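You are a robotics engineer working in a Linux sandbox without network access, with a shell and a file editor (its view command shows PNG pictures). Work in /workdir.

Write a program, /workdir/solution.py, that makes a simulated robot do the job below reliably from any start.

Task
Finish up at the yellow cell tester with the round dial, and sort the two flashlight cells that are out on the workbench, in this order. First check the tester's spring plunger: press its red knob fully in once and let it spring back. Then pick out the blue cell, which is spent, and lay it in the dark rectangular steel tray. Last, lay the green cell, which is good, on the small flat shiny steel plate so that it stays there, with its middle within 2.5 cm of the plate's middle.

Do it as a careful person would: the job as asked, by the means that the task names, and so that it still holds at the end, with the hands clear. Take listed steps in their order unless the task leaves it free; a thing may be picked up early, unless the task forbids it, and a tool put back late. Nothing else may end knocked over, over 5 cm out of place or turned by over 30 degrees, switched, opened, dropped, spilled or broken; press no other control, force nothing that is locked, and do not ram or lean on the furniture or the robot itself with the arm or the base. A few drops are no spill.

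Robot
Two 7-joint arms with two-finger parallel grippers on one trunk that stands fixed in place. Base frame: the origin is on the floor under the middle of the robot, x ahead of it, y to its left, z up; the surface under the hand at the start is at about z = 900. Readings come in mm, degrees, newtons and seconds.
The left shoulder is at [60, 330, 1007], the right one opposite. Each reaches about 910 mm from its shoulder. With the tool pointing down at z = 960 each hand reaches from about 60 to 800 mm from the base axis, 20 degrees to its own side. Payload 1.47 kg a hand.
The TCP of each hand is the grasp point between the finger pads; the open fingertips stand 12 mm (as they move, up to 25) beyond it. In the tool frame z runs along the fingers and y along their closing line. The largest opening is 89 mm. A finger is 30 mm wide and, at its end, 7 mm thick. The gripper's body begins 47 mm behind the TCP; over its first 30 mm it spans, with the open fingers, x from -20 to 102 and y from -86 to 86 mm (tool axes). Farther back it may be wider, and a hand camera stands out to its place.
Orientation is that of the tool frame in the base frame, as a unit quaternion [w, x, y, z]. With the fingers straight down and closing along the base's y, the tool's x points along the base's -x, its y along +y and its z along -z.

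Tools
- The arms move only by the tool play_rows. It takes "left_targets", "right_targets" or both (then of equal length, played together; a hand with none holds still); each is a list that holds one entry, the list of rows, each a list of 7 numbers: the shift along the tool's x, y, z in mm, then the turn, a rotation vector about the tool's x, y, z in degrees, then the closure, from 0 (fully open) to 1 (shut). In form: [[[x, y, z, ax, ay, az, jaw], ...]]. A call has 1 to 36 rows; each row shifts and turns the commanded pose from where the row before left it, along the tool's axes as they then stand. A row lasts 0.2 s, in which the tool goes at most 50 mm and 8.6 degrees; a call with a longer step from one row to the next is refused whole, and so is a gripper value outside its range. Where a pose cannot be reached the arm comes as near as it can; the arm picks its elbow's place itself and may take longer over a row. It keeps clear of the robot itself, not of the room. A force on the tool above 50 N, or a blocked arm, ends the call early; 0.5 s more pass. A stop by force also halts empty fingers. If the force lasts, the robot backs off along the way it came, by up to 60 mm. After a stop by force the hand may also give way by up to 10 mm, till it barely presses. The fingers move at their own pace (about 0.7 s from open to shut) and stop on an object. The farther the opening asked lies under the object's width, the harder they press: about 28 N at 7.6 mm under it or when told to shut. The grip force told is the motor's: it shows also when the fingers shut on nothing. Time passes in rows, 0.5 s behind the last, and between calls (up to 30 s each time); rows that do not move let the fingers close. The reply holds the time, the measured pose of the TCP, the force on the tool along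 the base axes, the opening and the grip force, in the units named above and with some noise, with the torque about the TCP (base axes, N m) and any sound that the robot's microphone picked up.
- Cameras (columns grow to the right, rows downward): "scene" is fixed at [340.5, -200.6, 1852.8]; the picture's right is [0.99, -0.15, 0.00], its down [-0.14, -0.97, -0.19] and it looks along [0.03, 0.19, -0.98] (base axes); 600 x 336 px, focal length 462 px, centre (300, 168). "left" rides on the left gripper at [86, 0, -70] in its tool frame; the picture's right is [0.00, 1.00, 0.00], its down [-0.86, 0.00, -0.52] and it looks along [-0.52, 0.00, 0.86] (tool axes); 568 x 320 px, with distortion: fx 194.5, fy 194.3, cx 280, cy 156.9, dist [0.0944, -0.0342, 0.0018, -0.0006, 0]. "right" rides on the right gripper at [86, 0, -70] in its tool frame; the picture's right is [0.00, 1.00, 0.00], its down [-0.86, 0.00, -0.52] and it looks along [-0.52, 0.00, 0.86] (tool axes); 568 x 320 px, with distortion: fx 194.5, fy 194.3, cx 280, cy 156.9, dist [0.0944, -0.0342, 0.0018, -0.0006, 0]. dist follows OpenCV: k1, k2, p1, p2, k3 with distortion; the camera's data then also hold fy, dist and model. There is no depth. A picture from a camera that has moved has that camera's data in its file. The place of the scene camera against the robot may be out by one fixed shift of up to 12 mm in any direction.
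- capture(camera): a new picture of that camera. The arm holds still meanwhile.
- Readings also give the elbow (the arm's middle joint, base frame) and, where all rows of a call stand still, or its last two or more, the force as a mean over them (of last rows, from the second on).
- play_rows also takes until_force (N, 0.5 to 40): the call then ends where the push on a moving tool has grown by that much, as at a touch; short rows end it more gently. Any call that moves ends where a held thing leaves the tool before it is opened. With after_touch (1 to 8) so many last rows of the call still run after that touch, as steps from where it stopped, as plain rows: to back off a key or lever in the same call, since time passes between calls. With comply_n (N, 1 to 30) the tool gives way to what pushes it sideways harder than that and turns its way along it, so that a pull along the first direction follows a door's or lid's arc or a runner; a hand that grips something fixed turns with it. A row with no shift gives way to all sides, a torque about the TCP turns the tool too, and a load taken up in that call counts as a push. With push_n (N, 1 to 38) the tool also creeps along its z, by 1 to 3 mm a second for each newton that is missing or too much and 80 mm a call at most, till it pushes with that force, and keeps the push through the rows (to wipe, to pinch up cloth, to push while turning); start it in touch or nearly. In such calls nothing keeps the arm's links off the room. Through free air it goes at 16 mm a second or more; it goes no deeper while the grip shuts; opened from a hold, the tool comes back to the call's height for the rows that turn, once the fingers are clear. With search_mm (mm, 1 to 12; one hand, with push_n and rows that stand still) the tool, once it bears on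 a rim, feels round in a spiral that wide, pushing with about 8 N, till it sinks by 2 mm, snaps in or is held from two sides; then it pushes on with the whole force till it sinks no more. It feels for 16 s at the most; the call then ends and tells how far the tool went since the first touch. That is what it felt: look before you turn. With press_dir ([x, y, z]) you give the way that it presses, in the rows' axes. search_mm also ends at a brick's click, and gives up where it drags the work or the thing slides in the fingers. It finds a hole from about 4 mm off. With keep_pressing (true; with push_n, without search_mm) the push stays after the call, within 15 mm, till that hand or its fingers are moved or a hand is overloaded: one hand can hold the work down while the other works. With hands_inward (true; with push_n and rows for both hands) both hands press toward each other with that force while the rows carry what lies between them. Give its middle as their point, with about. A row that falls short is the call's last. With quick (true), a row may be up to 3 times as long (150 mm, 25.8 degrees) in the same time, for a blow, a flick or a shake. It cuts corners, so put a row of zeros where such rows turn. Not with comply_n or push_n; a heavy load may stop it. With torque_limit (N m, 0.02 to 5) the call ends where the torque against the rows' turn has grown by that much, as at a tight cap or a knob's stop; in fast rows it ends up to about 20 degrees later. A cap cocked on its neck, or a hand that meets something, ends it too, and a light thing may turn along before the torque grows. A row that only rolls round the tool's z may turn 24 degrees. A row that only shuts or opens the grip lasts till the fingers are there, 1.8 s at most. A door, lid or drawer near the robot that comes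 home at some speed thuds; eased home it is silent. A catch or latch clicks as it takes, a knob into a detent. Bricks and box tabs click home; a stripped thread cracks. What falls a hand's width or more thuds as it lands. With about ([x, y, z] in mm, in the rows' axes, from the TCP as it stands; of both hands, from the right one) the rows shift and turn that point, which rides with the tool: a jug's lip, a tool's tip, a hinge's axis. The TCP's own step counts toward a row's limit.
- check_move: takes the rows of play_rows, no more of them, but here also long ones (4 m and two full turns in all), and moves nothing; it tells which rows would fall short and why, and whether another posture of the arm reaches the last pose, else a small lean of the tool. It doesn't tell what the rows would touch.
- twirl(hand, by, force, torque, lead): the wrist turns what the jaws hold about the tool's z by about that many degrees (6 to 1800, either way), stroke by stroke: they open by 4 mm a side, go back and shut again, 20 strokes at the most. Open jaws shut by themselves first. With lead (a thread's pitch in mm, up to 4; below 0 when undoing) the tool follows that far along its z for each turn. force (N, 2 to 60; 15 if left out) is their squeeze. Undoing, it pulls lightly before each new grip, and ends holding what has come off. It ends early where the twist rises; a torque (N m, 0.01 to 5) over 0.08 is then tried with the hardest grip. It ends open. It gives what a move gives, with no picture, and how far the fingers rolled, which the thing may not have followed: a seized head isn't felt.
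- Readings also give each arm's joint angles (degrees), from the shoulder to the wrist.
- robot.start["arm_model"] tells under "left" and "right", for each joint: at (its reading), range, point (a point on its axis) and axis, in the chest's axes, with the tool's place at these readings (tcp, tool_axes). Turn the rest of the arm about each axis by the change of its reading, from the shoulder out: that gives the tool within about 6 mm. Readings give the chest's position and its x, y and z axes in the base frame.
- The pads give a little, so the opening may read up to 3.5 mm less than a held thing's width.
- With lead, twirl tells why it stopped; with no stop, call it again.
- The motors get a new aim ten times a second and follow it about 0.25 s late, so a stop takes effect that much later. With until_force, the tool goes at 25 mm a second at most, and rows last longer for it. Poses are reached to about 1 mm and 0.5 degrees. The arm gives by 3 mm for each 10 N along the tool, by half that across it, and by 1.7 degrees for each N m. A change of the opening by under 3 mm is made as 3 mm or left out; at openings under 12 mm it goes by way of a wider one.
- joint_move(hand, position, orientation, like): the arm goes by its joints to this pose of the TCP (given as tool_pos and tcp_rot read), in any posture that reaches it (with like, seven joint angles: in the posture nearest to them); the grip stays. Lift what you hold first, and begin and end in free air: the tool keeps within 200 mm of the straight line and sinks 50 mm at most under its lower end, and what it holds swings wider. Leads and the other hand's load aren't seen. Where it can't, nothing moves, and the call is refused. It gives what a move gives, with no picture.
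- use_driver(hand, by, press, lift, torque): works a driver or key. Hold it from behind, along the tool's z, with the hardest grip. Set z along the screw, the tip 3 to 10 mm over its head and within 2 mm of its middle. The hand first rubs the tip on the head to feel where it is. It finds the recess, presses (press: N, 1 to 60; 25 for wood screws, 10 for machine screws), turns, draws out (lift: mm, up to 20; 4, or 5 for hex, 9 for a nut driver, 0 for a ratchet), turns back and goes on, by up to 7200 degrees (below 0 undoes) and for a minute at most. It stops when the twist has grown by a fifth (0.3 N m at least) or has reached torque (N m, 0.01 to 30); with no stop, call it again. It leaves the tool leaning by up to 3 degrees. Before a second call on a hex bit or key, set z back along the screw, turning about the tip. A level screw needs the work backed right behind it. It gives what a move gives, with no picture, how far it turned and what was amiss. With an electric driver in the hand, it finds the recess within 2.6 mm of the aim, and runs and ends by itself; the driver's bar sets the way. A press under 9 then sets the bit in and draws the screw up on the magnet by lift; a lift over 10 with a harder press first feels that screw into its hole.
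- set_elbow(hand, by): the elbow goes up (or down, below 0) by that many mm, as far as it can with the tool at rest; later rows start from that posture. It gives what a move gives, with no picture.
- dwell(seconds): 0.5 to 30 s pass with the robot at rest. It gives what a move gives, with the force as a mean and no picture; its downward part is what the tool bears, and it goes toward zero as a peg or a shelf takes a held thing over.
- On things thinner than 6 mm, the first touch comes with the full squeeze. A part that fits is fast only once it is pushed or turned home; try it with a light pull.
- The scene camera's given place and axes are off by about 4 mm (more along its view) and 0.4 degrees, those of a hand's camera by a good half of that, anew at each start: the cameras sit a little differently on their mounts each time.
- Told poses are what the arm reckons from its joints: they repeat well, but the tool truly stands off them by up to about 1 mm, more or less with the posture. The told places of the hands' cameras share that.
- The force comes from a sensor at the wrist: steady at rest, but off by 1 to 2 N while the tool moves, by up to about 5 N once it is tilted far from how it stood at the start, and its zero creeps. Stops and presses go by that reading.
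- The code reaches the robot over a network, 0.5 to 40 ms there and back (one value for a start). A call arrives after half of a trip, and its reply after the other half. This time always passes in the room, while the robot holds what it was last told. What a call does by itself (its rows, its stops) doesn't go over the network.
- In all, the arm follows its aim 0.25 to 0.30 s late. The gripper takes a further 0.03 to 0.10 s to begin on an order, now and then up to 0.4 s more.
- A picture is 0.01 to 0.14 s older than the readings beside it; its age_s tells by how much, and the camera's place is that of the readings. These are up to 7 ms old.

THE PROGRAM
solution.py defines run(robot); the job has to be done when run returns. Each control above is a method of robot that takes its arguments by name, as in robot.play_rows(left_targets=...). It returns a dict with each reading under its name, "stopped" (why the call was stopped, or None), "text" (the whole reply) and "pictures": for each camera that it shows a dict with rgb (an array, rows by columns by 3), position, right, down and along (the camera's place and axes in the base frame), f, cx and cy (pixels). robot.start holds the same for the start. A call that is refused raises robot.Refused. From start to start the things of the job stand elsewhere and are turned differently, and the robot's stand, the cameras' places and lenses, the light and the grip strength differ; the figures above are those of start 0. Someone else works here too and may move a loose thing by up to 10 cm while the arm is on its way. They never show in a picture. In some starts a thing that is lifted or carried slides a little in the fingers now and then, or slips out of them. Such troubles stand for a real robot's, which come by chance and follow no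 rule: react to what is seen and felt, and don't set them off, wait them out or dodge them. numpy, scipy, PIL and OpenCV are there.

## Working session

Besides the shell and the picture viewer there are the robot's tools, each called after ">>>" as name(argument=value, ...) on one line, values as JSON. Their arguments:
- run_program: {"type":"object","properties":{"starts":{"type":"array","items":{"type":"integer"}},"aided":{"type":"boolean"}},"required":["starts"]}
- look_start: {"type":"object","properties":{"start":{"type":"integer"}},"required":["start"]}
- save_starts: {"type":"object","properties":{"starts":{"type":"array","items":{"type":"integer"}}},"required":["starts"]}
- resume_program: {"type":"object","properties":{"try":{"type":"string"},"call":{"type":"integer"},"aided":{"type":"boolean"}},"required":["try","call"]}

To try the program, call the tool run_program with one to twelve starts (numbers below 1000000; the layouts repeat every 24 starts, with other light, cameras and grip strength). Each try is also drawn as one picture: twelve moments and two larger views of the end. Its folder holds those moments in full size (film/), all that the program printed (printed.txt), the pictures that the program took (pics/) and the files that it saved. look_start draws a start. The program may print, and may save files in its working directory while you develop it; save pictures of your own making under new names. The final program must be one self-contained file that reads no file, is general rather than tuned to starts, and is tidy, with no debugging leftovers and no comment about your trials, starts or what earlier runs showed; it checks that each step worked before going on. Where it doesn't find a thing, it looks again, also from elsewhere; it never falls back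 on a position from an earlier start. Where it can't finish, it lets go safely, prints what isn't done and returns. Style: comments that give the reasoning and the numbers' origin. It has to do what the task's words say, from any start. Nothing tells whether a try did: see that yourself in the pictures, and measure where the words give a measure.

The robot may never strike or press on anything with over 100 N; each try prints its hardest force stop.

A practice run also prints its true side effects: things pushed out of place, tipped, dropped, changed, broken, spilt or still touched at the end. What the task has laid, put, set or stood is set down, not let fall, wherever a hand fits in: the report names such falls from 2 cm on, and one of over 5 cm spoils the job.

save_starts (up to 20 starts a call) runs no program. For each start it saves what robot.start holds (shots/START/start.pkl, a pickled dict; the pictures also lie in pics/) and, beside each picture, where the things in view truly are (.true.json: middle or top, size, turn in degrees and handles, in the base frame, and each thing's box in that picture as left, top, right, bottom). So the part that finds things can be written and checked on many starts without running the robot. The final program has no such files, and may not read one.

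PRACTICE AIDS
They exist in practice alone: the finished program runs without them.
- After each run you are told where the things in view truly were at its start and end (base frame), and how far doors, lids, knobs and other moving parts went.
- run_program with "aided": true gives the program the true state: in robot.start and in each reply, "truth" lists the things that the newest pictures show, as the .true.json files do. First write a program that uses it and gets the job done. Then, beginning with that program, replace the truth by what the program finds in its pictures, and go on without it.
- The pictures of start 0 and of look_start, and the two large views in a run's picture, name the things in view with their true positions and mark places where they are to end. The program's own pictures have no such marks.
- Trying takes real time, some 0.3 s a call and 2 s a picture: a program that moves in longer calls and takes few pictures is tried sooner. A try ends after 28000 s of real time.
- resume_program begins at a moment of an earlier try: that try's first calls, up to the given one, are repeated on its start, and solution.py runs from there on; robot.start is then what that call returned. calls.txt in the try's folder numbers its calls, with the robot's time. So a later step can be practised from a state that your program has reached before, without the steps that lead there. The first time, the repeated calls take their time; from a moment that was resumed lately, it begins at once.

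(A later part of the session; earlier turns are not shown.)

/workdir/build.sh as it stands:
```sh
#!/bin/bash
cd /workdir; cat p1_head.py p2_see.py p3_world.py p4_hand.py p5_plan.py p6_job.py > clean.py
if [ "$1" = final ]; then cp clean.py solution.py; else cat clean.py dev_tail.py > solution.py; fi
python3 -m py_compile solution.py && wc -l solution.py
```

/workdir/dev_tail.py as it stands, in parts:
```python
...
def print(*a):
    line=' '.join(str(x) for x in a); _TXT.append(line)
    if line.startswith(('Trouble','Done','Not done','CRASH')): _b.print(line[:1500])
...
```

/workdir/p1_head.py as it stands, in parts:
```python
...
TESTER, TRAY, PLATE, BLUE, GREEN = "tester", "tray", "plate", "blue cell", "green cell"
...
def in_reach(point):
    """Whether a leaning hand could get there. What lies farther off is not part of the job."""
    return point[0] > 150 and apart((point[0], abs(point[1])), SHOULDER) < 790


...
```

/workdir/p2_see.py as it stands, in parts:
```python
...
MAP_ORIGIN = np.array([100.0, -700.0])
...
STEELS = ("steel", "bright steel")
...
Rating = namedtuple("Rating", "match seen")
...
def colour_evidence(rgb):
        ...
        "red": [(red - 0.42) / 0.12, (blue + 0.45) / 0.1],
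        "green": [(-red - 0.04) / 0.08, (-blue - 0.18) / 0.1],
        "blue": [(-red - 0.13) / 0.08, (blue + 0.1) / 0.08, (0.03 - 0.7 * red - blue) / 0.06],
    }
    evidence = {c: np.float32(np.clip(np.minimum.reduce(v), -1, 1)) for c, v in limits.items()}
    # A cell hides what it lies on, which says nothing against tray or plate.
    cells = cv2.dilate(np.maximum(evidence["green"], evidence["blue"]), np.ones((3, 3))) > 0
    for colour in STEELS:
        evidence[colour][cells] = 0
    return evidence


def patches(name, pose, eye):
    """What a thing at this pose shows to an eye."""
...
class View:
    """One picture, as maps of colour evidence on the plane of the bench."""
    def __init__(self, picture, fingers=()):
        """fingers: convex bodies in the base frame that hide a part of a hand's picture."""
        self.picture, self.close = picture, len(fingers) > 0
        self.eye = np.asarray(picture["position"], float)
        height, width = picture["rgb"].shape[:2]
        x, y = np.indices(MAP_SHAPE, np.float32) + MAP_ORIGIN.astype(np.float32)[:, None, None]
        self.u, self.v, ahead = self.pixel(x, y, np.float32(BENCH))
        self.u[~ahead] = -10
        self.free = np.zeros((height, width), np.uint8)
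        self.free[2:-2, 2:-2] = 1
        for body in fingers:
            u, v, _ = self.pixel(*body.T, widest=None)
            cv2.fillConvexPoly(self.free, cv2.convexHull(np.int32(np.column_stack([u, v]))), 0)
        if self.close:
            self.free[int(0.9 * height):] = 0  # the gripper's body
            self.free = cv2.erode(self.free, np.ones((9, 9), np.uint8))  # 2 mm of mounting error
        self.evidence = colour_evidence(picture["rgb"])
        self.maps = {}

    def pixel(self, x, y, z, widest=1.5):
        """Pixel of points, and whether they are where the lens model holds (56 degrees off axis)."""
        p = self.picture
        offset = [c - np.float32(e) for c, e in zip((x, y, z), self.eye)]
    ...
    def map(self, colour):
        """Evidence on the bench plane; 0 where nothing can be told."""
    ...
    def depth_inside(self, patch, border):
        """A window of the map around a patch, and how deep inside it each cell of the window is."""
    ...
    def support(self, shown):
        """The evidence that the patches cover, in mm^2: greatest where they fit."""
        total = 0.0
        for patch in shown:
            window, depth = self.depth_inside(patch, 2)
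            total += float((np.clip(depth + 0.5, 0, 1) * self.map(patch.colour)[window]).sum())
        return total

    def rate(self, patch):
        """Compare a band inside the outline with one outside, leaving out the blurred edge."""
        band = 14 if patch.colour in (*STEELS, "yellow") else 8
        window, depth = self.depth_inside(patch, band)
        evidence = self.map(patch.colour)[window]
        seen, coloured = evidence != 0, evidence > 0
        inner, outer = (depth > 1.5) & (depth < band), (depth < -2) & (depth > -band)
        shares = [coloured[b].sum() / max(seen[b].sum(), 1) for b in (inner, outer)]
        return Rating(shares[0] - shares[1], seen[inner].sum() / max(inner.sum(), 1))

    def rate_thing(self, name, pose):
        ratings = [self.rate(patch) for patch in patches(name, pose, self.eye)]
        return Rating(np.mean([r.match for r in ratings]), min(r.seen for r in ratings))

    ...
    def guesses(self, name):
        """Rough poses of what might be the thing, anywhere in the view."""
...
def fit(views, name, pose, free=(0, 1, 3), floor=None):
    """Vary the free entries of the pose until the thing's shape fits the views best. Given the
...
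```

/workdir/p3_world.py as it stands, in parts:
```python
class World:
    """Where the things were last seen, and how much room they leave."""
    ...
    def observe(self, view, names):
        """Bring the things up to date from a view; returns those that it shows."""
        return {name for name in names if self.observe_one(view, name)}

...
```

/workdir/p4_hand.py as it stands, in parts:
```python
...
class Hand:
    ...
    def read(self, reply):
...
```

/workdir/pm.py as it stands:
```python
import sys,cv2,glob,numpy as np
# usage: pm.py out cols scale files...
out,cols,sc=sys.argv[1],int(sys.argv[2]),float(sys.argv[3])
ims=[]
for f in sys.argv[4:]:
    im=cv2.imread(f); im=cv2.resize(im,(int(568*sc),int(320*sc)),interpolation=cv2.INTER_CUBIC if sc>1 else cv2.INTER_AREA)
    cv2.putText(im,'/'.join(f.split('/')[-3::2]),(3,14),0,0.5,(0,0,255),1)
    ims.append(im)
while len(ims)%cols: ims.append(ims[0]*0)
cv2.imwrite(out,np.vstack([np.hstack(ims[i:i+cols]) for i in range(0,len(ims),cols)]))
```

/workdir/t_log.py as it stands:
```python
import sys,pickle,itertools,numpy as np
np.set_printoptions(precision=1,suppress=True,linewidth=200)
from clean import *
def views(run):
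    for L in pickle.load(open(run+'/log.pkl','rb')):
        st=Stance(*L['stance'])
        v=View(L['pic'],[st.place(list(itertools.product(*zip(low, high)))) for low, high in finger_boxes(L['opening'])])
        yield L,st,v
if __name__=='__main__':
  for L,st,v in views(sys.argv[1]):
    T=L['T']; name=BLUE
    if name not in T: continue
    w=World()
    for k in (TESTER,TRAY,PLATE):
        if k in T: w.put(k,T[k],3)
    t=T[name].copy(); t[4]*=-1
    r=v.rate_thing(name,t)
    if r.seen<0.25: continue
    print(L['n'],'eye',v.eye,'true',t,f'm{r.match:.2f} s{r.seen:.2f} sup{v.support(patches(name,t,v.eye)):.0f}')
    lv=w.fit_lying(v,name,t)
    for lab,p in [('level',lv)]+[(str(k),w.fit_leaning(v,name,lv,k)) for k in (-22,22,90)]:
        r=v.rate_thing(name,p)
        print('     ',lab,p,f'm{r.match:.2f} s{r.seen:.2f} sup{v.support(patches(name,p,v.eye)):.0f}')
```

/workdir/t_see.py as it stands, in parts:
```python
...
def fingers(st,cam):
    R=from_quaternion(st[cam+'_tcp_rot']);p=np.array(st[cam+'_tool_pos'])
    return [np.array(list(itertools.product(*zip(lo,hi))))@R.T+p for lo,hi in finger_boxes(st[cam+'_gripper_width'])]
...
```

>>> run_program(starts=[12,6,9,22,10,13], aided=true)

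```text
start 12: the program ran to its end; ended at 124 s after 80 calls; force stops 0; side effects: none; picture: runs/011_start12/film.png
truly, at the start (base frame, mm): cell tester plunger middle [730.0, -76.0, 920.0], slid to -0.0 (shut 0.0, open 12.0); loose blue cell middle [722.0, -10.0, 928.0], turned -180.0 degrees; steel parts dish middle [537.0, -50.0, 915.0], turned 76.0 degrees; loose green cell middle [680.0, 177.0, 912.0], turned 90.0 degrees; steel plate middle [417.0, 193.0, 906.0], turned 177.0 degrees; thirteen millimetre wrench middle [430.0, -350.0, 902.0], turned 90.0 degrees; dry wheel bearing middle [550.0, -350.0, 909.0], turned 90.0 degrees
truly, at the end (base frame, mm): cell tester plunger middle [730.0, -76.0, 920.0], slid to -0.0 (shut 0.0, open 12.0); loose blue cell middle [534.0, -49.0, 915.0], turned -179.0 degrees; steel parts dish middle [537.0, -50.0, 915.0], turned 76.0 degrees; loose green cell middle [417.0, 193.0, 924.0], turned 90.0 degrees; steel plate middle [417.0, 193.0, 906.0], turned 177.0 degrees; thirteen millimetre wrench middle [430.0, -350.0, 902.0], turned 90.0 degrees; door remote door button middle [459.0, -543.0, 926.0], slid to -0.0 (shut 0.0, open 5.0); dry wheel bearing middle [550.0, -350.0, 909.0], turned 90.0 degrees; door remote middle [470.0, -540.0, 910.0], turned 105.0 degrees; work light switch middle [571.0, 479.0, 933.0], turned to -24.0 degrees (shut -24.0, open 24.0); work light middle [530.0, 550.0, 933.0], turned -180.0 degrees; flat light pack middle [530.0, 676.0, 933.0], turned -180.0 degrees
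truly, parts that move: cell tester plunger slides from 0 (shut) to 12 (open) mm: -0 at the start, -0 to 12 on the way, -0 at the end; work light switch turns from -24 (shut) to 24 (open) degrees: -24 at the start, -24 to -24 on the way, -24 at the end; bench cabinet right first drawer slides from 0 (shut) to 294 (open) mm: 0 at the start, 0 to 0 on the way, 0 at the end; idler arm bushing slides from 0 (shut) to 12 (open) mm: 0 at the start, 0 to 0 on the way, 0 at the end; bearing packer ram slides from 0 (shut) to 42 (open) mm: -0 at the start, -0 to -0 on the way, -0 at the end; bench cabinet right second drawer slides from 0 (shut) to 294 (open) mm: 0 at the start, 0 to 0 on the way, 0 at the end; door remote door button slides from 0 (shut) to 5 (open) mm: -0 at the start, -0 to -0 on the way, -0 at the end; bench cabinet middle first drawer slides from 0 (shut) to 294 (open) mm: 0 at the start, 0 to 0 on the way, 0 at the end
Done.

start 6: the program ran to its end; ended at 112 s after 72 calls; force stops 0; side effects: none; picture: runs/011_start6/film.png
truly, at the start (base frame, mm): cell tester plunger middle [680.0, -27.0, 920.0], slid to -0.0 (shut 0.0, open 12.0); loose blue cell middle [672.0, 40.0, 928.0], turned -180.0 degrees; steel parts dish middle [417.0, -79.0, 915.0], turned -59.0 degrees; loose green cell middle [525.0, 216.0, 912.0], turned 90.0 degrees; steel plate middle [418.0, 213.0, 906.0], turned 101.0 degrees; thirteen millimetre wrench middle [380.0, -301.0, 902.0], turned 90.0 degrees; dry wheel bearing middle [500.0, -300.0, 909.0], turned 90.0 degrees; work light switch middle [521.0, 529.0, 933.0], turned to -24.0 degrees (shut -24.0, open 24.0)
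truly, at the end (base frame, mm): cell tester plunger middle [680.0, -27.0, 920.0], slid to -0.0 (shut 0.0, open 12.0); loose blue cell middle [404.0, -79.0, 915.0], turned -179.0 degrees; steel parts dish middle [417.0, -79.0, 915.0], turned -59.0 degrees; loose green cell middle [423.0, 213.0, 924.0], turned 90.0 degrees; steel plate middle [418.0, 213.0, 906.0], turned 101.0 degrees; thirteen millimetre wrench middle [380.0, -301.0, 902.0], turned 90.0 degrees; door remote door button middle [408.0, -493.0, 926.0], slid to -0.0 (shut 0.0, open 5.0); door remote middle [420.0, -490.0, 910.0], turned 105.0 degrees; dry wheel bearing middle [500.0, -300.0, 909.0], turned 90.0 degrees; work light switch middle [521.0, 529.0, 933.0], turned to -24.0 degrees (shut -24.0, open 24.0); work light middle [480.0, 600.0, 933.0], turned -180.0 degrees
truly, parts that move: cell tester plunger slides from 0 (shut) to 12 (open) mm: -0 at the start, -0 to 12 on the way, -0 at the end; work light switch turns from -24 (shut) to 24 (open) degrees: -24 at the start, -24 to -24 on the way, -24 at the end; bench cabinet right first drawer slides from 0 (shut) to 294 (open) mm: 0 at the start, 0 to 0 on the way, 0 at the end; idler arm bushing slides from 0 (shut) to 12 (open) mm: 0 at the start, 0 to 0 on the way, 0 at the end; bearing packer ram slides from 0 (shut) to 42 (open) mm: -0 at the start, -0 to -0 on the way, -0 at the end; bench cabinet right second drawer slides from 0 (shut) to 294 (open) mm: 0 at the start, 0 to 0 on the way, 0 at the end; door remote door button slides from 0 (shut) to 5 (open) mm: -0 at the start, -0 to -0 on the way, -0 at the end; bench cabinet middle first drawer slides from 0 (shut) to 294 (open) mm: 0 at the start, 0 to 0 on the way, 0 at the end
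Done.

start 9: the program ran to its end; ended at 114 s after 71 calls; force stops 0; side effects: none; picture: runs/011_start9/film.png
truly, at the start (base frame, mm): cell tester plunger middle [580.0, -27.0, 920.0], slid to -0.0 (shut 0.0, open 12.0); loose blue cell middle [572.0, 40.0, 928.0], turned -180.0 degrees; steel parts dish middle [443.0, -85.0, 915.0], turned -105.0 degrees; loose green cell middle [524.0, 105.0, 912.0], turned 90.0 degrees; steel plate middle [334.0, 101.0, 906.0], turned 138.0 degrees; dry wheel bearing middle [400.0, -300.0, 909.0], turned 90.0 degrees; thirteen millimetre wrench middle [280.0, -300.0, 902.0], turned 90.0 degrees; idler arm bushing middle [640.0, -300.0, 928.0], slid to 0.0 (shut 0.0, open 12.0); bench cabinet right first drawer middle [393.0, -140.0, 743.0], slid to 0.0 (shut 0.0, open 294.0); idler arm middle [654.0, -339.0, 915.0], turned -70.0 degrees; door remote door button middle [309.0, -493.0, 926.0], slid to -0.0 (shut 0.0, open 5.0); door remote middle [320.0, -490.0, 910.0], turned 105.0 degrees; hub lug nut middle [700.0, 109.0, 917.0], turned 90.0 degrees
truly, at the end (base frame, mm): cell tester plunger middle [580.0, -27.0, 920.0], slid to -0.0 (shut 0.0, open 12.0); loose blue cell middle [439.0, -85.0, 915.0], turned -179.0 degrees; steel parts dish middle [443.0, -85.0, 915.0], turned -105.0 degrees; loose green cell middle [338.0, 101.0, 924.0], turned 90.0 degrees; steel plate middle [334.0, 101.0, 906.0], turned 138.0 degrees; door remote door button middle [309.0, -493.0, 926.0], slid to -0.0 (shut 0.0, open 5.0); dry wheel bearing middle [400.0, -300.0, 909.0], turned 90.0 degrees; thirteen millimetre wrench middle [280.0, -300.0, 902.0], turned 90.0 degrees; door remote middle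 [320.0, -490.0, 910.0], turned 105.0 degrees; work light middle [380.0, 600.0, 933.0], turned -180.0 degrees; idler arm bushing middle [640.0, -300.0, 928.0], slid to 0.0 (shut 0.0, open 12.0); blue shop rag middle [615.0, -468.0, 912.0], its own corners [[668.0, -531.0, 903.0], [673.0, -521.0, 909.0], [689.0, -511.0, 910.0], [668.0, -530.0, 919.0]], 29% lying open; idler arm middle [654.0, -339.0, 915.0], turned -70.0 degrees; flat light pack middle [380.0, 726.0, 933.0], turned -180.0 degrees
truly, parts that move: cell tester plunger slides from 0 (shut) to 12 (open) mm: -0 at the start, -0 to 12 on the way, -0 at the end; idler arm bushing slides from 0 (shut) to 12 (open) mm: 0 at the start, 0 to 0 on the way, 0 at the end; bench cabinet right first drawer slides from 0 (shut) to 294 (open) mm: 0 at the start, 0 to 0 on the way, 0 at the end; door remote door button slides from 0 (shut) to 5 (open) mm: -0 at the start, -0 to -0 on the way, -0 at the end; work light switch turns from -24 (shut) to 24 (open) degrees: -24 at the start, -24 to -24 on the way, -24 at the end; bearing packer ram slides from 0 (shut) to 42 (open) mm: -0 at the start, -0 to -0 on the way, -0 at the end; bench cabinet right second drawer slides from 0 (shut) to 294 (open) mm: 0 at the start, 0 to 0 on the way, 0 at the end
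Done.

start 22: the program ran to its end; ended at 186 s after 98 calls; force stops 0; side effects: none; picture: runs/011_start22/film.png
truly, at the start (base frame, mm): cell tester plunger middle [580.0, -177.0, 920.0], slid to -0.0 (shut 0.0, open 12.0); loose blue cell middle [572.0, -110.0, 928.0], turned -180.0 degrees; steel parts dish middle [357.0, -248.0, 915.0], turned -82.0 degrees; loose green cell middle [501.0, 42.0, 912.0], turned 90.0 degrees; steel plate middle [388.0, -100.0, 906.0], turned 171.0 degrees; dry wheel bearing middle [400.0, -450.0, 909.0], turned 90.0 degrees; thirteen millimetre wrench middle [280.0, -450.0, 902.0], turned 90.0 degrees; idler arm bushing middle [640.0, -450.0, 928.0], slid to 0.0 (shut 0.0, open 12.0); door remote door button middle [309.0, -643.0, 926.0], slid to -0.0 (shut 0.0, open 5.0); door remote middle [320.0, -640.0, 910.0], turned 105.0 degrees; idler arm middle [655.0, -489.0, 915.0], turned -70.0 degrees; work light switch middle [421.0, 379.0, 933.0], turned to -24.0 degrees (shut -24.0, open 24.0); blue shop rag middle [615.0, -618.0, 912.0], its own corners [[668.0, -681.0, 903.0], [673.0, -671.0, 909.0], [689.0, -661.0, 910.0], [668.0, -680.0, 919.0]], 29% lying open; hub lug nut middle [700.0, -2.0, 917.0], turned 90.0 degrees
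truly, at the end (base frame, mm): cell tester plunger middle [580.0, -177.0, 920.0], slid to -0.0 (shut 0.0, open 12.0); loose blue cell middle [355.0, -246.0, 915.0], turned -180.0 degrees; steel parts dish middle [357.0, -248.0, 915.0], turned -82.0 degrees; loose green cell middle [382.0, -98.0, 924.0], turned 60.0 degrees; steel plate middle [388.0, -100.0, 906.0], turned 171.0 degrees; work light switch middle [421.0, 379.0, 933.0], turned to -24.0 degrees (shut -24.0, open 24.0); work light middle [380.0, 450.0, 933.0], turned -180.0 degrees; dry wheel bearing middle [400.0, -450.0, 909.0], turned 90.0 degrees; thirteen millimetre wrench middle [280.0, -450.0, 902.0], turned 90.0 degrees; flat light pack middle [380.0, 576.0, 933.0], turned -180.0 degrees; door remote door button middle [309.0, -643.0, 926.0], slid to -0.0 (shut 0.0, open 5.0); door remote middle [320.0, -640.0, 910.0], turned 105.0 degrees; idler arm bushing middle [640.0, -450.0, 928.0], slid to 0.0 (shut 0.0, open 12.0); idler arm middle [655.0, -489.0, 915.0], turned -70.0 degrees
truly, parts that move: cell tester plunger slides from 0 (shut) to 12 (open) mm: -0 at the start, -0 to 12 on the way, -0 at the end; idler arm bushing slides from 0 (shut) to 12 (open) mm: 0 at the start, 0 to 0 on the way, 0 at the end; door remote door button slides from 0 (shut) to 5 (open) mm: -0 at the start, -0 to -0 on the way, -0 at the end; work light switch turns from -24 (shut) to 24 (open) degrees: -24 at the start, -24 to -24 on the way, -24 at the end; bearing packer ram slides from 0 (shut) to 42 (open) mm: -0 at the start, -0 to -0 on the way, -0 at the end; heat gun trigger slides from 0 (shut) to 9 (open) mm: -0 at the start, -0 to -0 on the way, -0 at the end
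Trouble: the green cell slipped out of the fingers.
Trouble: the green cell is not between the fingers.
Done.

start 10: the program ran to its end; ended at 439 s after 341 calls; force stops 0; side effects: none; picture: runs/011_start10/film.png
truly, at the start (base frame, mm): cell tester plunger middle [580.0, -77.0, 920.0], slid to -0.0 (shut 0.0, open 12.0); loose blue cell middle [572.0, -10.0, 928.0], turned -180.0 degrees; steel parts dish middle [279.0, -67.0, 915.0], turned -2.0 degrees; loose green cell middle [443.0, 24.0, 912.0], turned 90.0 degrees; steel plate middle [503.0, 203.0, 906.0], turned 30.0 degrees; dry wheel bearing middle [400.0, -350.0, 909.0], turned 90.0 degrees; thirteen millimetre wrench middle [280.0, -350.0, 902.0], turned 90.0 degrees; work light switch middle [421.0, 479.0, 933.0], turned to -24.0 degrees (shut -24.0, open 24.0); hub lug nut middle [700.0, 101.0, 917.0], turned 90.0 degrees; idler arm bushing middle [640.0, -350.0, 928.0], slid to 0.0 (shut 0.0, open 12.0); door remote door button middle [309.0, -543.0, 926.0], slid to -0.0 (shut 0.0, open 5.0); door remote middle [320.0, -540.0, 910.0], turned 105.0 degrees; idler arm middle [655.0, -389.0, 915.0], turned -70.0 degrees; work light middle [380.0, 550.0, 933.0], turned -180.0 degrees
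truly, at the end (base frame, mm): cell tester plunger middle [580.0, -77.0, 920.0], slid to -0.0 (shut 0.0, open 12.0); loose blue cell middle [572.0, -10.0, 928.0], turned -180.0 degrees; steel parts dish middle [279.0, -67.0, 915.0], turned -2.0 degrees; loose green cell middle [443.0, 24.0, 912.0], turned 90.0 degrees; steel plate middle [503.0, 203.0, 906.0], turned 30.0 degrees; dry wheel bearing middle [400.0, -350.0, 909.0], turned 90.0 degrees; thirteen millimetre wrench middle [280.0, -350.0, 902.0], turned 90.0 degrees; door remote door button middle [309.0, -543.0, 926.0], slid to -0.0 (shut 0.0, open 5.0); work light middle [380.0, 550.0, 933.0], turned -180.0 degrees; door remote middle [320.0, -540.0, 910.0], turned 105.0 degrees; idler arm bushing middle [640.0, -350.0, 928.0], slid to 0.0 (shut 0.0, open 12.0); idler arm middle [655.0, -389.0, 915.0], turned -70.0 degrees; blue shop rag middle [615.0, -518.0, 912.0], its own corners [[668.0, -581.0, 903.0], [673.0, -571.0, 909.0], [689.0, -561.0, 910.0], [668.0, -580.0, 919.0]], 29% lying open
truly, parts that move: cell tester plunger slides from 0 (shut) to 12 (open) mm: -0 at the start, -0 to -0 on the way, -0 at the end; work light switch turns from -24 (shut) to 24 (open) degrees: -24 at the start, -24 to -24 on the way, -24 at the end; idler arm bushing slides from 0 (shut) to 12 (open) mm: 0 at the start, 0 to 0 on the way, 0 at the end; door remote door button slides from 0 (shut) to 5 (open) mm: -0 at the start, -0 to -0 on the way, -0 at the end; bench cabinet right first drawer slides from 0 (shut) to 294 (open) mm: 0 at the start, 0 to 0 on the way, 0 at the end; bench cabinet middle first drawer slides from 0 (shut) to 294 (open) mm: 0 at the start, 0 to 0 on the way, 0 at the end; line winder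 crank turns from 0 (shut) to 360 (open) degrees: 0 at the start, 0 to 0 on the way, 0 at the end; heat gun trigger slides from 0 (shut) to 9 (open) mm: -0 at the start, -0 to -0 on the way, -0 at the end
Trouble: the tray cannot be made out from close by.
Trouble: the tray cannot be made out from close by.
Trouble: the tray cannot be made out from close by.
Trouble: the tray cannot be made out from close by.
Trouble: the tray cannot be made out from close by.
Trouble: the tray cannot be made out from close by.
Trouble: the tray cannot be made out from close by.
Trouble: the tray cannot be made out from close by.
Trouble: the tray cannot be made out from close by.
Not done: press the plunger and let it spring back; lay the blue cell in the tray; lay the green cell on the plate; see with the hands clear that both cells stay in place.

start 13: the program ran to its end; ended at 122 s after 72 calls; force stops 0; side effects: none; picture: runs/011_start13/film.png
truly, at the start (base frame, mm): cell tester plunger middle [630.0, -77.0, 920.0], slid to -0.0 (shut 0.0, open 12.0); loose blue cell middle [622.0, -10.0, 928.0], turned -180.0 degrees; steel parts dish middle [357.0, -136.0, 915.0], turned 78.0 degrees; loose green cell middle [490.0, 93.0, 912.0], turned 90.0 degrees; steel plate middle [330.0, 134.0, 906.0], turned 3.0 degrees; thirteen millimetre wrench middle [330.0, -350.0, 902.0], turned 90.0 degrees; dry wheel bearing middle [450.0, -350.0, 909.0], turned 90.0 degrees; hub lug nut middle [693.0, 130.0, 917.0], turned 90.0 degrees
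truly, at the end (base frame, mm): cell tester plunger middle [630.0, -77.0, 920.0], slid to -0.0 (shut 0.0, open 12.0); loose blue cell middle [348.0, -135.0, 915.0], turned -179.0 degrees; steel parts dish middle [357.0, -136.0, 915.0], turned 78.0 degrees; loose green cell middle [333.0, 133.0, 924.0], turned 90.0 degrees; steel plate middle [330.0, 134.0, 906.0], turned 3.0 degrees; thirteen millimetre wrench middle [330.0, -350.0, 902.0], turned 90.0 degrees; dry wheel bearing middle [450.0, -350.0, 909.0], turned 90.0 degrees; work light switch middle [471.0, 479.0, 933.0], turned to -24.0 degrees (shut -24.0, open 24.0); door remote door button middle [359.0, -543.0, 926.0], slid to -0.0 (shut 0.0, open 5.0); work light middle [430.0, 550.0, 933.0], turned -180.0 degrees; door remote middle [370.0, -540.0, 910.0], turned 105.0 degrees; flat light pack middle [430.0, 676.0, 933.0], turned -180.0 degrees; idler arm bushing middle [690.0, -350.0, 928.0], slid to 0.0 (shut 0.0, open 12.0)
truly, parts that move: cell tester plunger slides from 0 (shut) to 12 (open) mm: -0 at the start, -0 to 12 on the way, -0 at the end; work light switch turns from -24 (shut) to 24 (open) degrees: -24 at the start, -24 to -24 on the way, -24 at the end; bench cabinet right first drawer slides from 0 (shut) to 294 (open) mm: 0 at the start, 0 to 0 on the way, 0 at the end; idler arm bushing slides from 0 (shut) to 12 (open) mm: 0 at the start, 0 to 0 on the way, 0 at the end; bearing packer ram slides from 0 (shut) to 42 (open) mm: -0 at the start, -0 to -0 on the way, -0 at the end; door remote door button slides from 0 (shut) to 5 (open) mm: -0 at the start, -0 to -0 on the way, -0 at the end; bench cabinet right second drawer slides from 0 (shut) to 294 (open) mm: 0 at the start,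 0 to 0 on the way, 0 at the end; bench cabinet middle first drawer slides from 0 (shut) to 294 (open) mm: 0 at the start, 0 to 0 on the way, 0 at the end
Done.
```

```bash
cd /workdir && head -40 runs/011_start10/log.txt | grep -E "tray|^#" | cut -c1-170; ls runs/011_start10/pics | grep png | head -12; python3 pm.py v/a.png 2 1.3 runs/011_start10/pics/000_scene.png $(ls runs/011_start10/pics/*right.png | sed -n 2,4p)
```

```text
   see tray UNKNOWN
   see tray UNKNOWN
   see tray UNKNOWN
#1 t=5.9 l 8r  [329.6, 359.8, 1179.9] F[-0.1, 0.1, -0.1] w88.8 J[42, -41, -25, 111, -17, 106, -136] 
#2 t=7.9 r 7r  [329.4, -360.0, 1180.1] F[-0.1, 0.0, -0.3] w88.8 J[52, -45, -28, 110, -21, 108, -131] 
#3 capture {'camera': 'scene'} 
   see tray UNKNOWN
#4 t=11.0 r 11r  [298.4, -13.9, 1160.3] F[-0.2, 0.0, -0.1] w88.8 J[75, -14, -18, 98, -4, 94, -148] 
#5 capture {'camera': 'right'} 
   see tray True [272.4 -69.3 930.   89.3   0. ] m0.76 s0.85 e7.5 ERR [-6.6 -2.3  0.   1.3  0. ]
#6 t=13.0 r 4r  [251.8, -80.1, 1130.2] F[0.0, -0.2, -0.1] w88.8 J[76, -31, -16, 117, -8, 92, -143] 
#7 capture {'camera': 'right'} 
   see tray False [272.4 -69.3 930.   89.3   0. ] m0.64 s1.00 e7.5 ERR [-6.6 -2.3  0.   1.3  0. ]
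#8 t=14.4 r 2r  [241.0, -84.4, 1160.7] F[-0.1, 0.1, -0.3] w88.8 J[76, -31, -14, 112, -7, 98, -143] 
#9 capture {'camera': 'right'} 
   see tray UNKNOWN
#10 t=17.4 r 10r  [330.3, -360.3, 1180.2] F[-0.3, 0.4, 0.1] w88.8 J[53, -45, -29, 110, -22, 109, -130] 
#11 capture {'camera': 'scene'} 
   see tray UNKNOWN
000_left.png
000_right.png
000_scene.png
004_scene.png
006_right.png
009_right.png
011_right.png
013_scene.png
015_right.png
017_right.png
020_right.png
022_scene.png
```

View /workdir/v/a.png

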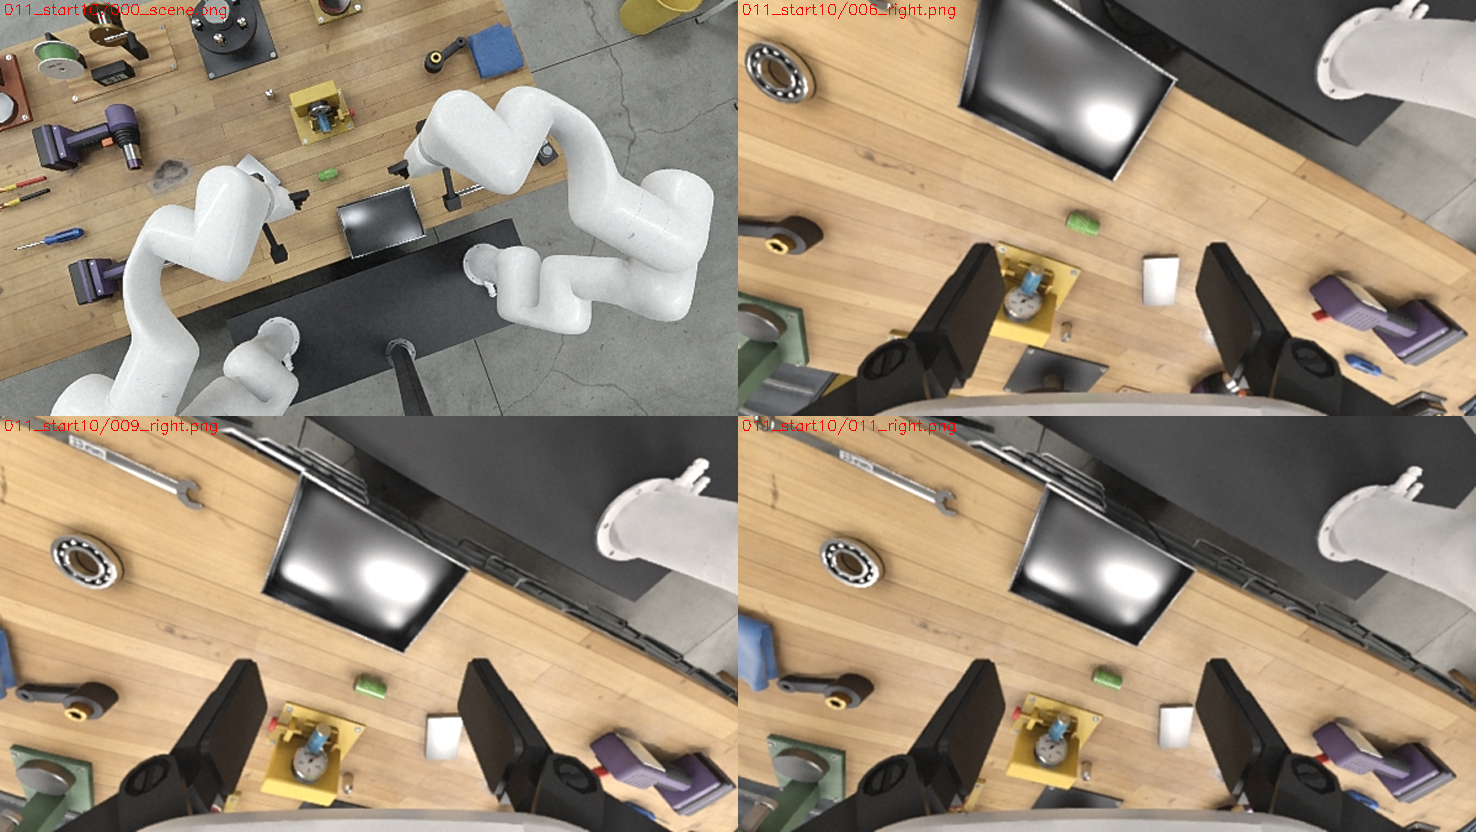

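```bash
cd /workdir && python3 - <<'E'
def sub(f,a,b,n=1):
    s=open(f).read(); assert a in s,(f,a); open(f,'w').write(s.replace(a,b,n))
sub('p2_see.py','''        evidence[colour][cells] = 0
    return evidence
''','''        evidence[colour][cells] = 0
    return {**evidence, "wood": np.float32(wood)}
''')
sub('p2_see.py','''        self.maps = {}
''','''        self.maps = {}
        # The floor is as grey as steel. It can only be where no wood lies nearer to the robot.
        wood = cv2.erode(self.map("wood"), np.ones((7, 7), np.uint8)) > 0.5
        self.off_bench = ~np.logical_or.accumulate(wood, axis=0)
''')
sub('p2_see.py','''        """The evidence that the patches cover, in mm^2: greatest where they fit."""
        total = 0.0
        for patch in shown:
            window, depth = self.depth_inside(patch, 2)
            total += float((np.clip(depth + 0.5, 0, 1) * self.map(patch.colour)[window]).sum())
        return total
''','''        """The evidence that the patches cover, in mm^2: greatest where they fit. Steel just
        outside counts against them, else they could slide off into any grey that adjoins."""
        total = 0.0
        for patch in shown:
            border = 8 if patch.colour in STEELS else 0
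            window, depth = self.depth_inside(patch, border + 2)
            weight = 2 * np.clip(depth + 0.5, 0, 1) - np.clip(depth + border + 0.5, 0, 1)
            total += float((weight * self.map(patch.colour)[window]).sum())
        return total
''')
sub('p2_see.py','''        shares = [coloured[b].sum() / max(seen[b].sum(), 1) for b in (inner, outer)]
        return Rating(shares[0] - shares[1], seen[inner].sum() / max(inner.sum(), 1))
''','''        # One side of a thing, a third of its outline at most, may lie along the bench's edge.
        excused = min((coloured & self.off_bench[window])[outer].sum(), seen[outer].sum() / 3)
        match = (coloured[inner].sum() / max(seen[inner].sum(), 1)
                 - (coloured[outer].sum() - excused) / max(seen[outer].sum(), 1))
        return Rating(match, seen[inner].sum() / max(inner.sum(), 1))
''')
E
./build.sh; cat t_see.py t_res.py
```

```text
1432 solution.py
import sys,pickle,json,time
exec(open('p1_head.py').read()+open('p2_see.py').read())
def fingers(st,cam):
    R=from_quaternion(st[cam+'_tcp_rot']);p=np.array(st[cam+'_tool_pos'])
    return [np.array(list(itertools.product(*zip(lo,hi))))@R.T+p for lo,hi in finger_boxes(st[cam+'_gripper_width'])]
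def truths(things):
    T={t['name']:t for t in things}; o={}
    if 'cell tester plunger' in T:
        t=T['cell tester plunger']; h=t['handles'][0]; o[TESTER]=np.array([h[0],h[1]+85-t['now'],900,0,0])
    for n,k,dy in [(TRAY,'steel parts dish',90),(PLATE,'steel plate',0),(BLUE,'loose blue cell',0),(GREEN,'loose green cell',0)]:
        if k in T: o[n]=np.array([*T[k]['centre'],T[k]['yaw']+dy,T[k]['tilt']])
    return o
if __name__=='__main__':
  np.set_printoptions(precision=1,suppress=True,linewidth=200)
  res=[]
  for s in range(int(sys.argv[1]),int(sys.argv[2])):
    st=pickle.load(open(f'shots/{s}/start.pkl','rb'))
    T=truths(sum([json.load(open(f'shots/{s}/pics/000_{c}.true.json'))['things'] for c in ['scene','left','right']],[]))
    for cam in ['scene','left','right']:
        t0=time.time()
        v=View(st['pictures'][cam],fingers(st,cam) if cam!='scene' else ())
        for n in THINGS:
            for g in v.guesses(n):
                if n==BLUE: g[:3]=v.along_ray(g[:3],928)
                p=fit([v],n,g); r=v.rate_thing(n,p)
                e=p-T[n]; e[3]=wrap(e[3],360 if n==TESTER else 180)
                res.append((s,cam,n,e[0],e[1],e[3],r.match,r.seen))
            r=v.rate_thing(n,T[n]); res.append((s,cam,n+'T',0,0,0,r.match,r.seen))
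    print(s,round(time.time()-t0,1),end='; ',flush=True)
  pickle.dump(res,open(f'res{sys.argv[1]}.pkl','wb'))
import pickle,numpy as np
np.set_printoptions(precision=2,suppress=True,linewidth=200)
res=pickle.load(open('res0.pkl','rb'))+pickle.load(open('res20.pkl','rb'))
for n in ["tester","tray","plate","blue cell","green cell"]:
  for sc in (True,False):
    R=[r for r in res if r[2]==n and (r[1]=='scene')==sc]
    ok=[r for r in R if np.hypot(r[3],r[4])<35]; bad=[r for r in R if np.hypot(r[3],r[4])>=35]
    g=np.array([r[3:] for r in ok if r[7]>0.75 and r[6]>0.5])
    print(n,'scene' if sc else 'hand',len(ok),len(g),'mean',g[:,:3].mean(0),'sd',g[:,:3].std(0),'max',abs(g[:,:3]).max(0),'match',np.percentile(g[:,3],[0,10,50]))
    print('    false:',[(r[0],r[1][0],round(r[3]),round(r[4]),round(float(r[6]),2),round(float(r[7]),2)) for r in sorted(bad,key=lambda r:-r[6]) if r[7]>0.6][:4])
```

```bash
cd /workdir && nproc; (python3 t_see.py 0 20 >/dev/null & python3 t_see.py 20 40 > /dev/null; wait); python3 t_res.py; python3 - <<'E'
from t_log import *
for L,st,v in itertools.islice(views('runs/011_start10'),2,7):
    w=World(); w.observe(v,[TRAY]); p=w.poses.get(TRAY)
    print(L['n'],p, p is not None and (p-L['T'][TRAY],v.rate_thing(TRAY,p)))
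E
```

```text
2
tester scene 40 40 mean [ 0.    0.39 -0.07] sd [7.7  5.61 0.42] max [14.91 11.06  1.27] match [0.81 0.85 0.9 ]
    false: []
tester hand 112 27 mean [ 1.87  0.65 -0.95] sd [3.03 2.85 1.15] max [7.1  6.46 3.33] match [0.51 0.62 0.79]
    false: [(19, 'r', 34, 24, 0.25, 0.62)]
tray scene 38 38 mean [ 0.36 -0.18 -0.11] sd [7.5  5.89 0.48] max [15.51 11.21  1.25] match [0.73 0.83 0.98]
    false: [(22, 's', -188, 817, 0.98, 1.0), (30, 's', 543, 283, 0.93, 1.0), (14, 's', 406, 326, 0.92, 0.72), (6, 's', 547, 272, 0.91, 1.0)]
tray hand 83 66 mean [-1.65  0.35 -0.3 ] sd [4.23 2.5  0.44] max [32.03  7.86  1.53] match [0.83 0.91 0.98]
    false: [(30, 'l', 426, -489, 0.9, 0.83), (37, 'r', 215, -491, 0.88, 0.97), (18, 'r', 220, -501, 0.87, 1.0), (36, 'r', -257, -300, 0.87, 0.6)]
plate scene 36 36 mean [-0.7  -0.51  0.29] sd [7.46 5.36 0.62] max [14.58  9.47  1.89] match [0.67 0.85 1.  ]
    false: [(28, 's', -251, -413, 1.0, 1.0), (33, 's', 593, -672, 1.0, 0.99), (30, 's', 516, -778, 1.0, 0.98), (31, 's', 433, -790, 1.0, 0.99)]
plate hand 78 75 mean [-1.09 -1.4   0.12] sd [2.39 3.17 0.45] max [ 6.78 12.35  1.14] match [0.95 0.99 1.  ]
    false: [(22, 'r', 20, -149, 0.98, 1.0), (28, 'r', 46, -871, 0.97, 1.0), (11, 'r', -167, -639, 0.96, 0.86), (10, 'r', 30, -820, 0.95, 1.0)]
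blue cell scene 40 40 mean [0.17 0.39 0.3 ] sd [7.77 5.71 1.07] max [15.57 11.14  2.67] match [0.74 0.81 0.92]
    false: [(5, 's', 376, -449, 0.0, 1.0)]
blue cell hand 74 58 mean [1.58 0.08 0.25] sd [3.44 2.56 5.04] max [10.35  9.79 33.29] match [0.84 0.94 0.98]
    false: []
green cell scene 40 40 mean [-0.18  0.63 -0.47] sd [7.81 5.68 2.23] max [14.69 10.71 12.07] match [0.77 0.99 1.  ]
    false: [(21, 's', 491, 462, 0.98, 1.0), (3, 's', 500, 490, 0.89, 1.0), (3, 's', 500, 490, 0.89, 1.0), (5, 's', 540, -621, 0.74, 1.0)]
green cell hand 79 77 mean [-0.2  -0.53 -0.35] sd [2.45 2.65 1.21] max [5.41 8.97 4.69] match [0.83 0.98 1.  ]
    false: [(13, 'r', 449, -472, 0.53, 0.92), (6, 'r', 441, -566, 0.43, 1.0), (30, 'r', 440, -559, 0.41, 1.0), (27, 'l', 363, -569, 0.34, 1.0)]
5 [274.7 -69.1 930.   88.3   0. ] (array([-4.3, -2.1, 15. ,  0.3,  0. ]), Rating(match=np.float64(0.9919574700109052), seen=np.float64(0.8559094621397737)))
7 [273.8 -69.4 930.   87.4   0. ] (array([-5.2, -2.4, 15. , -0.6,  0. ]), Rating(match=np.float64(0.9810710987996306), seen=np.float64(1.0)))
9 [273.9 -69.9 930.   87.2   0. ] (array([-5.1, -2.9, 15. , -0.8,  0. ]), Rating(match=np.float64(0.9807467911318553), seen=np.float64(1.0)))
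13 [274.7 -68.9 930.   88.4   0. ] (array([-4.3, -1.9, 15. ,  0.4,  0. ]), Rating(match=np.float64(0.9886254625188433), seen=np.float64(0.8511606205528987)))
15 [274.1 -69.4 930.   87.2   0. ] (array([-4.9, -2.4, 15. , -0.8,  0. ]), Rating(match=np.float64(0.9836160147686628), seen=np.float64(1.0)))
```

```bash
cd /workdir && python3 - <<'E'
def sub(f,a,b,n=1):
    s=open(f).read(); assert a in s,(f,a); open(f,'w').write(s.replace(a,b,n))
sub('p2_see.py','''        # The floor is as grey as steel. It can only be where no wood lies nearer to the robot.
        wood = cv2.erode(self.map("wood"), np.ones((7, 7), np.uint8)) > 0.5
        self.off_bench = ~np.logical_or.accumulate(wood, axis=0)
''','''        # The floor is as grey as steel. It shows this side of the first row with 10 cm of wood.
        first_row = np.argmax(self.map("wood").sum(axis=1) > 100)
        self.off_bench = x < MAP_ORIGIN[0] + first_row + 5
''')
sub('t_see.py','''            for g in v.guesses(n):
''','''            for g in v.guesses(n):
                if not in_reach(g): continue
''')
E
./build.sh; (python3 t_see.py 0 20 >/dev/null & python3 t_see.py 20 40 > /dev/null; wait); python3 t_res.py; python3 - <<'E'
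from t_log import *
for L,st,v in itertools.islice(views('runs/011_start10'),2,7):
    w=World(); w.observe(v,[TRAY]); p=w.poses.get(TRAY)
    print(L['n'],p, p is not None and (p-L['T'][TRAY],v.rate_thing(TRAY,p)), v.off_bench[:,0].sum()+100)
E
```

```text
1432 solution.py
tester scene 40 40 mean [ 0.    0.39 -0.07] sd [7.7  5.61 0.42] max [14.91 11.06  1.27] match [0.81 0.85 0.9 ]
    false: []
tester hand 112 27 mean [ 1.87  0.65 -0.95] sd [3.03 2.85 1.15] max [7.1  6.46 3.33] match [0.51 0.62 0.79]
    false: [(19, 'r', 34, 24, 0.25, 0.62)]
tray scene 38 38 mean [ 0.36 -0.18 -0.11] sd [7.5  5.89 0.48] max [15.51 11.21  1.25] match [0.57 0.77 0.96]
    false: [(22, 's', -188, 817, 0.98, 1.0), (35, 's', -170, 802, 0.85, 1.0), (13, 's', -149, 708, 0.7, 0.99), (11, 's', -143, 640, 0.69, 0.98)]
tray hand 83 66 mean [-1.65  0.35 -0.3 ] sd [4.23 2.5  0.44] max [32.03  7.86  1.53] match [0.78 0.91 0.98]
    false: [(36, 'r', -257, -300, 0.87, 0.6), (12, 'r', -253, -339, 0.83, 0.64), (34, 'r', 380, -561, 0.59, 0.97), (37, 'r', 215, -491, 0.55, 0.97)]
plate scene 36 36 mean [-0.7  -0.51  0.29] sd [7.46 5.36 0.62] max [14.58  9.47  1.89] match [0.56 0.76 1.  ]
    false: [(28, 's', -251, -413, 1.0, 1.0), (34, 's', -347, 245, 0.99, 1.0), (28, 's', -251, -318, 0.98, 1.0), (36, 's', -262, -34, 0.97, 1.0)]
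plate hand 78 75 mean [-1.09 -1.4   0.12] sd [2.39 3.17 0.45] max [ 6.78 12.35  1.14] match [0.92 0.99 1.  ]
    false: [(11, 'r', -167, -639, 0.96, 0.86), (28, 'r', -255, -714, 0.94, 0.96), (30, 'r', -131, -634, 0.93, 0.99), (37, 'r', -93, -398, 0.92, 0.82)]
blue cell scene 40 40 mean [0.17 0.39 0.3 ] sd [7.77 5.71 1.07] max [15.57 11.14  2.67] match [0.74 0.81 0.92]
    false: []
blue cell hand 74 58 mean [1.58 0.08 0.25] sd [3.44 2.56 5.04] max [10.35  9.79 33.29] match [0.84 0.94 0.98]
    false: []
green cell scene 40 40 mean [-0.18  0.63 -0.47] sd [7.81 5.68 2.23] max [14.69 10.71 12.07] match [0.77 0.99 1.  ]
    false: []
green cell hand 79 77 mean [-0.2  -0.53 -0.35] sd [2.45 2.65 1.21] max [5.41 8.97 4.69] match [0.83 0.98 1.  ]
    false: [(7, 'l', 386, -461, 0.3, 1.0), (26, 'l', 280, -565, 0.24, 1.0), (39, 'l', 305, -602, 0.19, 1.0)]
5 [274.7 -69.1 930.   88.3   0. ] (array([-4.3, -2.1, 15. ,  0.3,  0. ]), Rating(match=np.float64(0.9919574700109052), seen=np.float64(0.8559094621397737))) 221
7 [273.8 -69.4 930.   87.4   0. ] (array([-5.2, -2.4, 15. , -0.6,  0. ]), Rating(match=np.float64(0.9810710987996306), seen=np.float64(1.0))) 216
9 [273.9 -69.9 930.   87.2   0. ] (array([-5.1, -2.9, 15. , -0.8,  0. ]), Rating(match=np.float64(0.9807467911318553), seen=np.float64(1.0))) 215
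13 [274.7 -68.9 930.   88.4   0. ] (array([-4.3, -1.9, 15. ,  0.4,  0. ]), Rating(match=np.float64(0.9886254625188433), seen=np.float64(0.8511606205528987))) 221
15 [274.1 -69.4 930.   87.2   0. ] (array([-4.9, -2.4, 15. , -0.8,  0. ]), Rating(match=np.float64(0.9836160147686628), seen=np.float64(1.0))) 216
```

```bash
cd /workdir && python3 - <<'E'
def sub(f,a,b,n=1):
    s=open(f).read(); assert a in s,(f,a); open(f,'w').write(s.replace(a,b,n))
sub('p2_see.py','''        # The floor is as grey as steel. It shows this side of the first row with 10 cm of wood.
        first_row = np.argmax(self.map("wood").sum(axis=1) > 100)
        self.off_bench = x < MAP_ORIGIN[0] + first_row + 5
''','''        # The bench's front edge, if in view: the first row of the map with 10 cm of wood.
        self.front = MAP_ORIGIN[0] + np.argmax(self.map("wood").sum(axis=1) > 100)
        self.off_bench = x < self.front + 5
''')
sub('p2_see.py','''        # One side of a thing, a third of its outline at most, may lie along the bench's edge.
        excused = min((coloured & self.off_bench[window])[outer].sum(), seen[outer].sum() / 3)
        match = (coloured[inner].sum() / max(seen[inner].sum(), 1)
                 - (coloured[outer].sum() - excused) / max(seen[outer].sum(), 1))
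        return Rating(match, seen[inner].sum() / max(inner.sum(), 1))
''','''        if np.vstack(patch.bodies)[:, 0].min() > self.front - 15:
            # It stands on the bench, and the grey floor beyond the edge says nothing against it.
            outer &= ~self.off_bench[window]
        shares = [coloured[b].sum() / max(seen[b].sum(), 1) for b in (inner, outer)]
        return Rating(shares[0] - shares[1], seen[inner].sum() / max(inner.sum(), 1))
''')
E
./build.sh; (python3 t_see.py 0 20 >/dev/null & python3 t_see.py 20 40 > /dev/null; wait); python3 t_res.py | sed -n 5,12p; python3 - <<'E'
from t_log import *
for L,st,v in itertools.islice(views('runs/011_start10'),2,7):
    w=World(); w.observe(v,[TRAY]); p=w.poses.get(TRAY)
    print(L['n'],p, p is not None and (p-L['T'][TRAY],v.rate_thing(TRAY,p)), v.front)
E
```

```text
1432 solution.py
tray scene 38 38 mean [ 0.36 -0.18 -0.11] sd [7.5  5.89 0.48] max [15.51 11.21  1.25] match [0.57 0.65 0.94]
    false: [(22, 's', -188, 817, 0.64, 1.0), (35, 's', -170, 802, 0.52, 1.0), (34, 's', 418, -566, 0.52, 1.0), (24, 's', 26, 398, 0.41, 0.98)]
tray hand 83 65 mean [-1.18  0.24 -0.31] sd [1.93 2.34 0.44] max [5.28 6.01 1.53] match [0.73 0.83 0.96]
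    false: [(34, 'r', 380, -561, 0.59, 0.97), (37, 'r', 215, -491, 0.55, 0.97), (18, 'r', 220, -501, 0.54, 1.0), (36, 'r', -257, -300, 0.53, 0.6)]
plate scene 36 36 mean [-0.7  -0.51  0.29] sd [7.46 5.36 0.62] max [14.58  9.47  1.89] match [0.56 0.76 1.  ]
    false: [(28, 's', -251, -318, 0.8, 1.0), (28, 's', -251, -413, 0.73, 1.0), (36, 's', -262, -34, 0.73, 1.0), (35, 's', 217, 156, 0.72, 1.0)]
plate hand 78 75 mean [-1.09 -1.4   0.12] sd [2.39 3.17 0.45] max [ 6.78 12.35  1.14] match [0.92 0.99 1.  ]
    false: [(15, 'l', 35, -312, 0.78, 1.0), (35, 'l', 209, 158, 0.75, 0.71), (22, 'l', 170, 420, 0.73, 0.65), (12, 'r', 58, -232, 0.71, 1.0)]
5 [274.7 -69.1 930.   88.3   0. ] (array([-4.3, -2.1, 15. ,  0.3,  0. ]), Rating(match=np.float64(0.9919574700109052), seen=np.float64(0.8559094621397737))) 216.0
7 [273.8 -69.4 930.   87.4   0. ] (array([-5.2, -2.4, 15. , -0.6,  0. ]), Rating(match=np.float64(0.9810710987996306), seen=np.float64(1.0))) 211.0
9 [273.9 -69.9 930.   87.2   0. ] (array([-5.1, -2.9, 15. , -0.8,  0. ]), Rating(match=np.float64(0.9807467911318553), seen=np.float64(1.0))) 210.0
13 [274.7 -68.9 930.   88.4   0. ] (array([-4.3, -1.9, 15. ,  0.4,  0. ]), Rating(match=np.float64(0.9886254625188433), seen=np.float64(0.8511606205528987))) 216.0
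15 [274.1 -69.4 930.   87.2   0. ] (array([-4.9, -2.4, 15. , -0.8,  0. ]), Rating(match=np.float64(0.9836160147686628), seen=np.float64(1.0))) 211.0
```

```bash
cd /workdir && cat > t_fp.py <<'E'
import sys,pickle,json
from t_see import *
out=[]
for s,cam in [(15,'left'),(12,'right'),(35,'left'),(22,'left'),(28,'scene'),(35,'scene')]:
    st=pickle.load(open(f'shots/{s}/start.pkl','rb'))
    v=View(st['pictures'][cam],fingers(st,cam) if cam!='scene' else ())
    im=st['pictures'][cam]['rgb'][:320,:568].copy()
    for g in v.guesses(PLATE):
        if not in_reach(g): continue
        p=fit([v],PLATE,g); r=v.rate_thing(PLATE,p)
        u,w,_=v.pixel(*patches(PLATE,p,v.eye)[0].bodies[0].T)
        cv2.polylines(im,[cv2.convexHull(np.int32(np.c_[u,w]))],True,(255,0,0),1)
        cv2.putText(im,f'{r.match:.2f}',(int(u.min()),int(w.min())-2),0,0.5,(255,0,0),1)
    out.append(im)
cv2.imwrite('v/a.png',np.vstack([np.hstack(out[:3]),np.hstack(out[3:])])[...,::-1])
E
python3 t_fp.py
```

```text
(no output)
```

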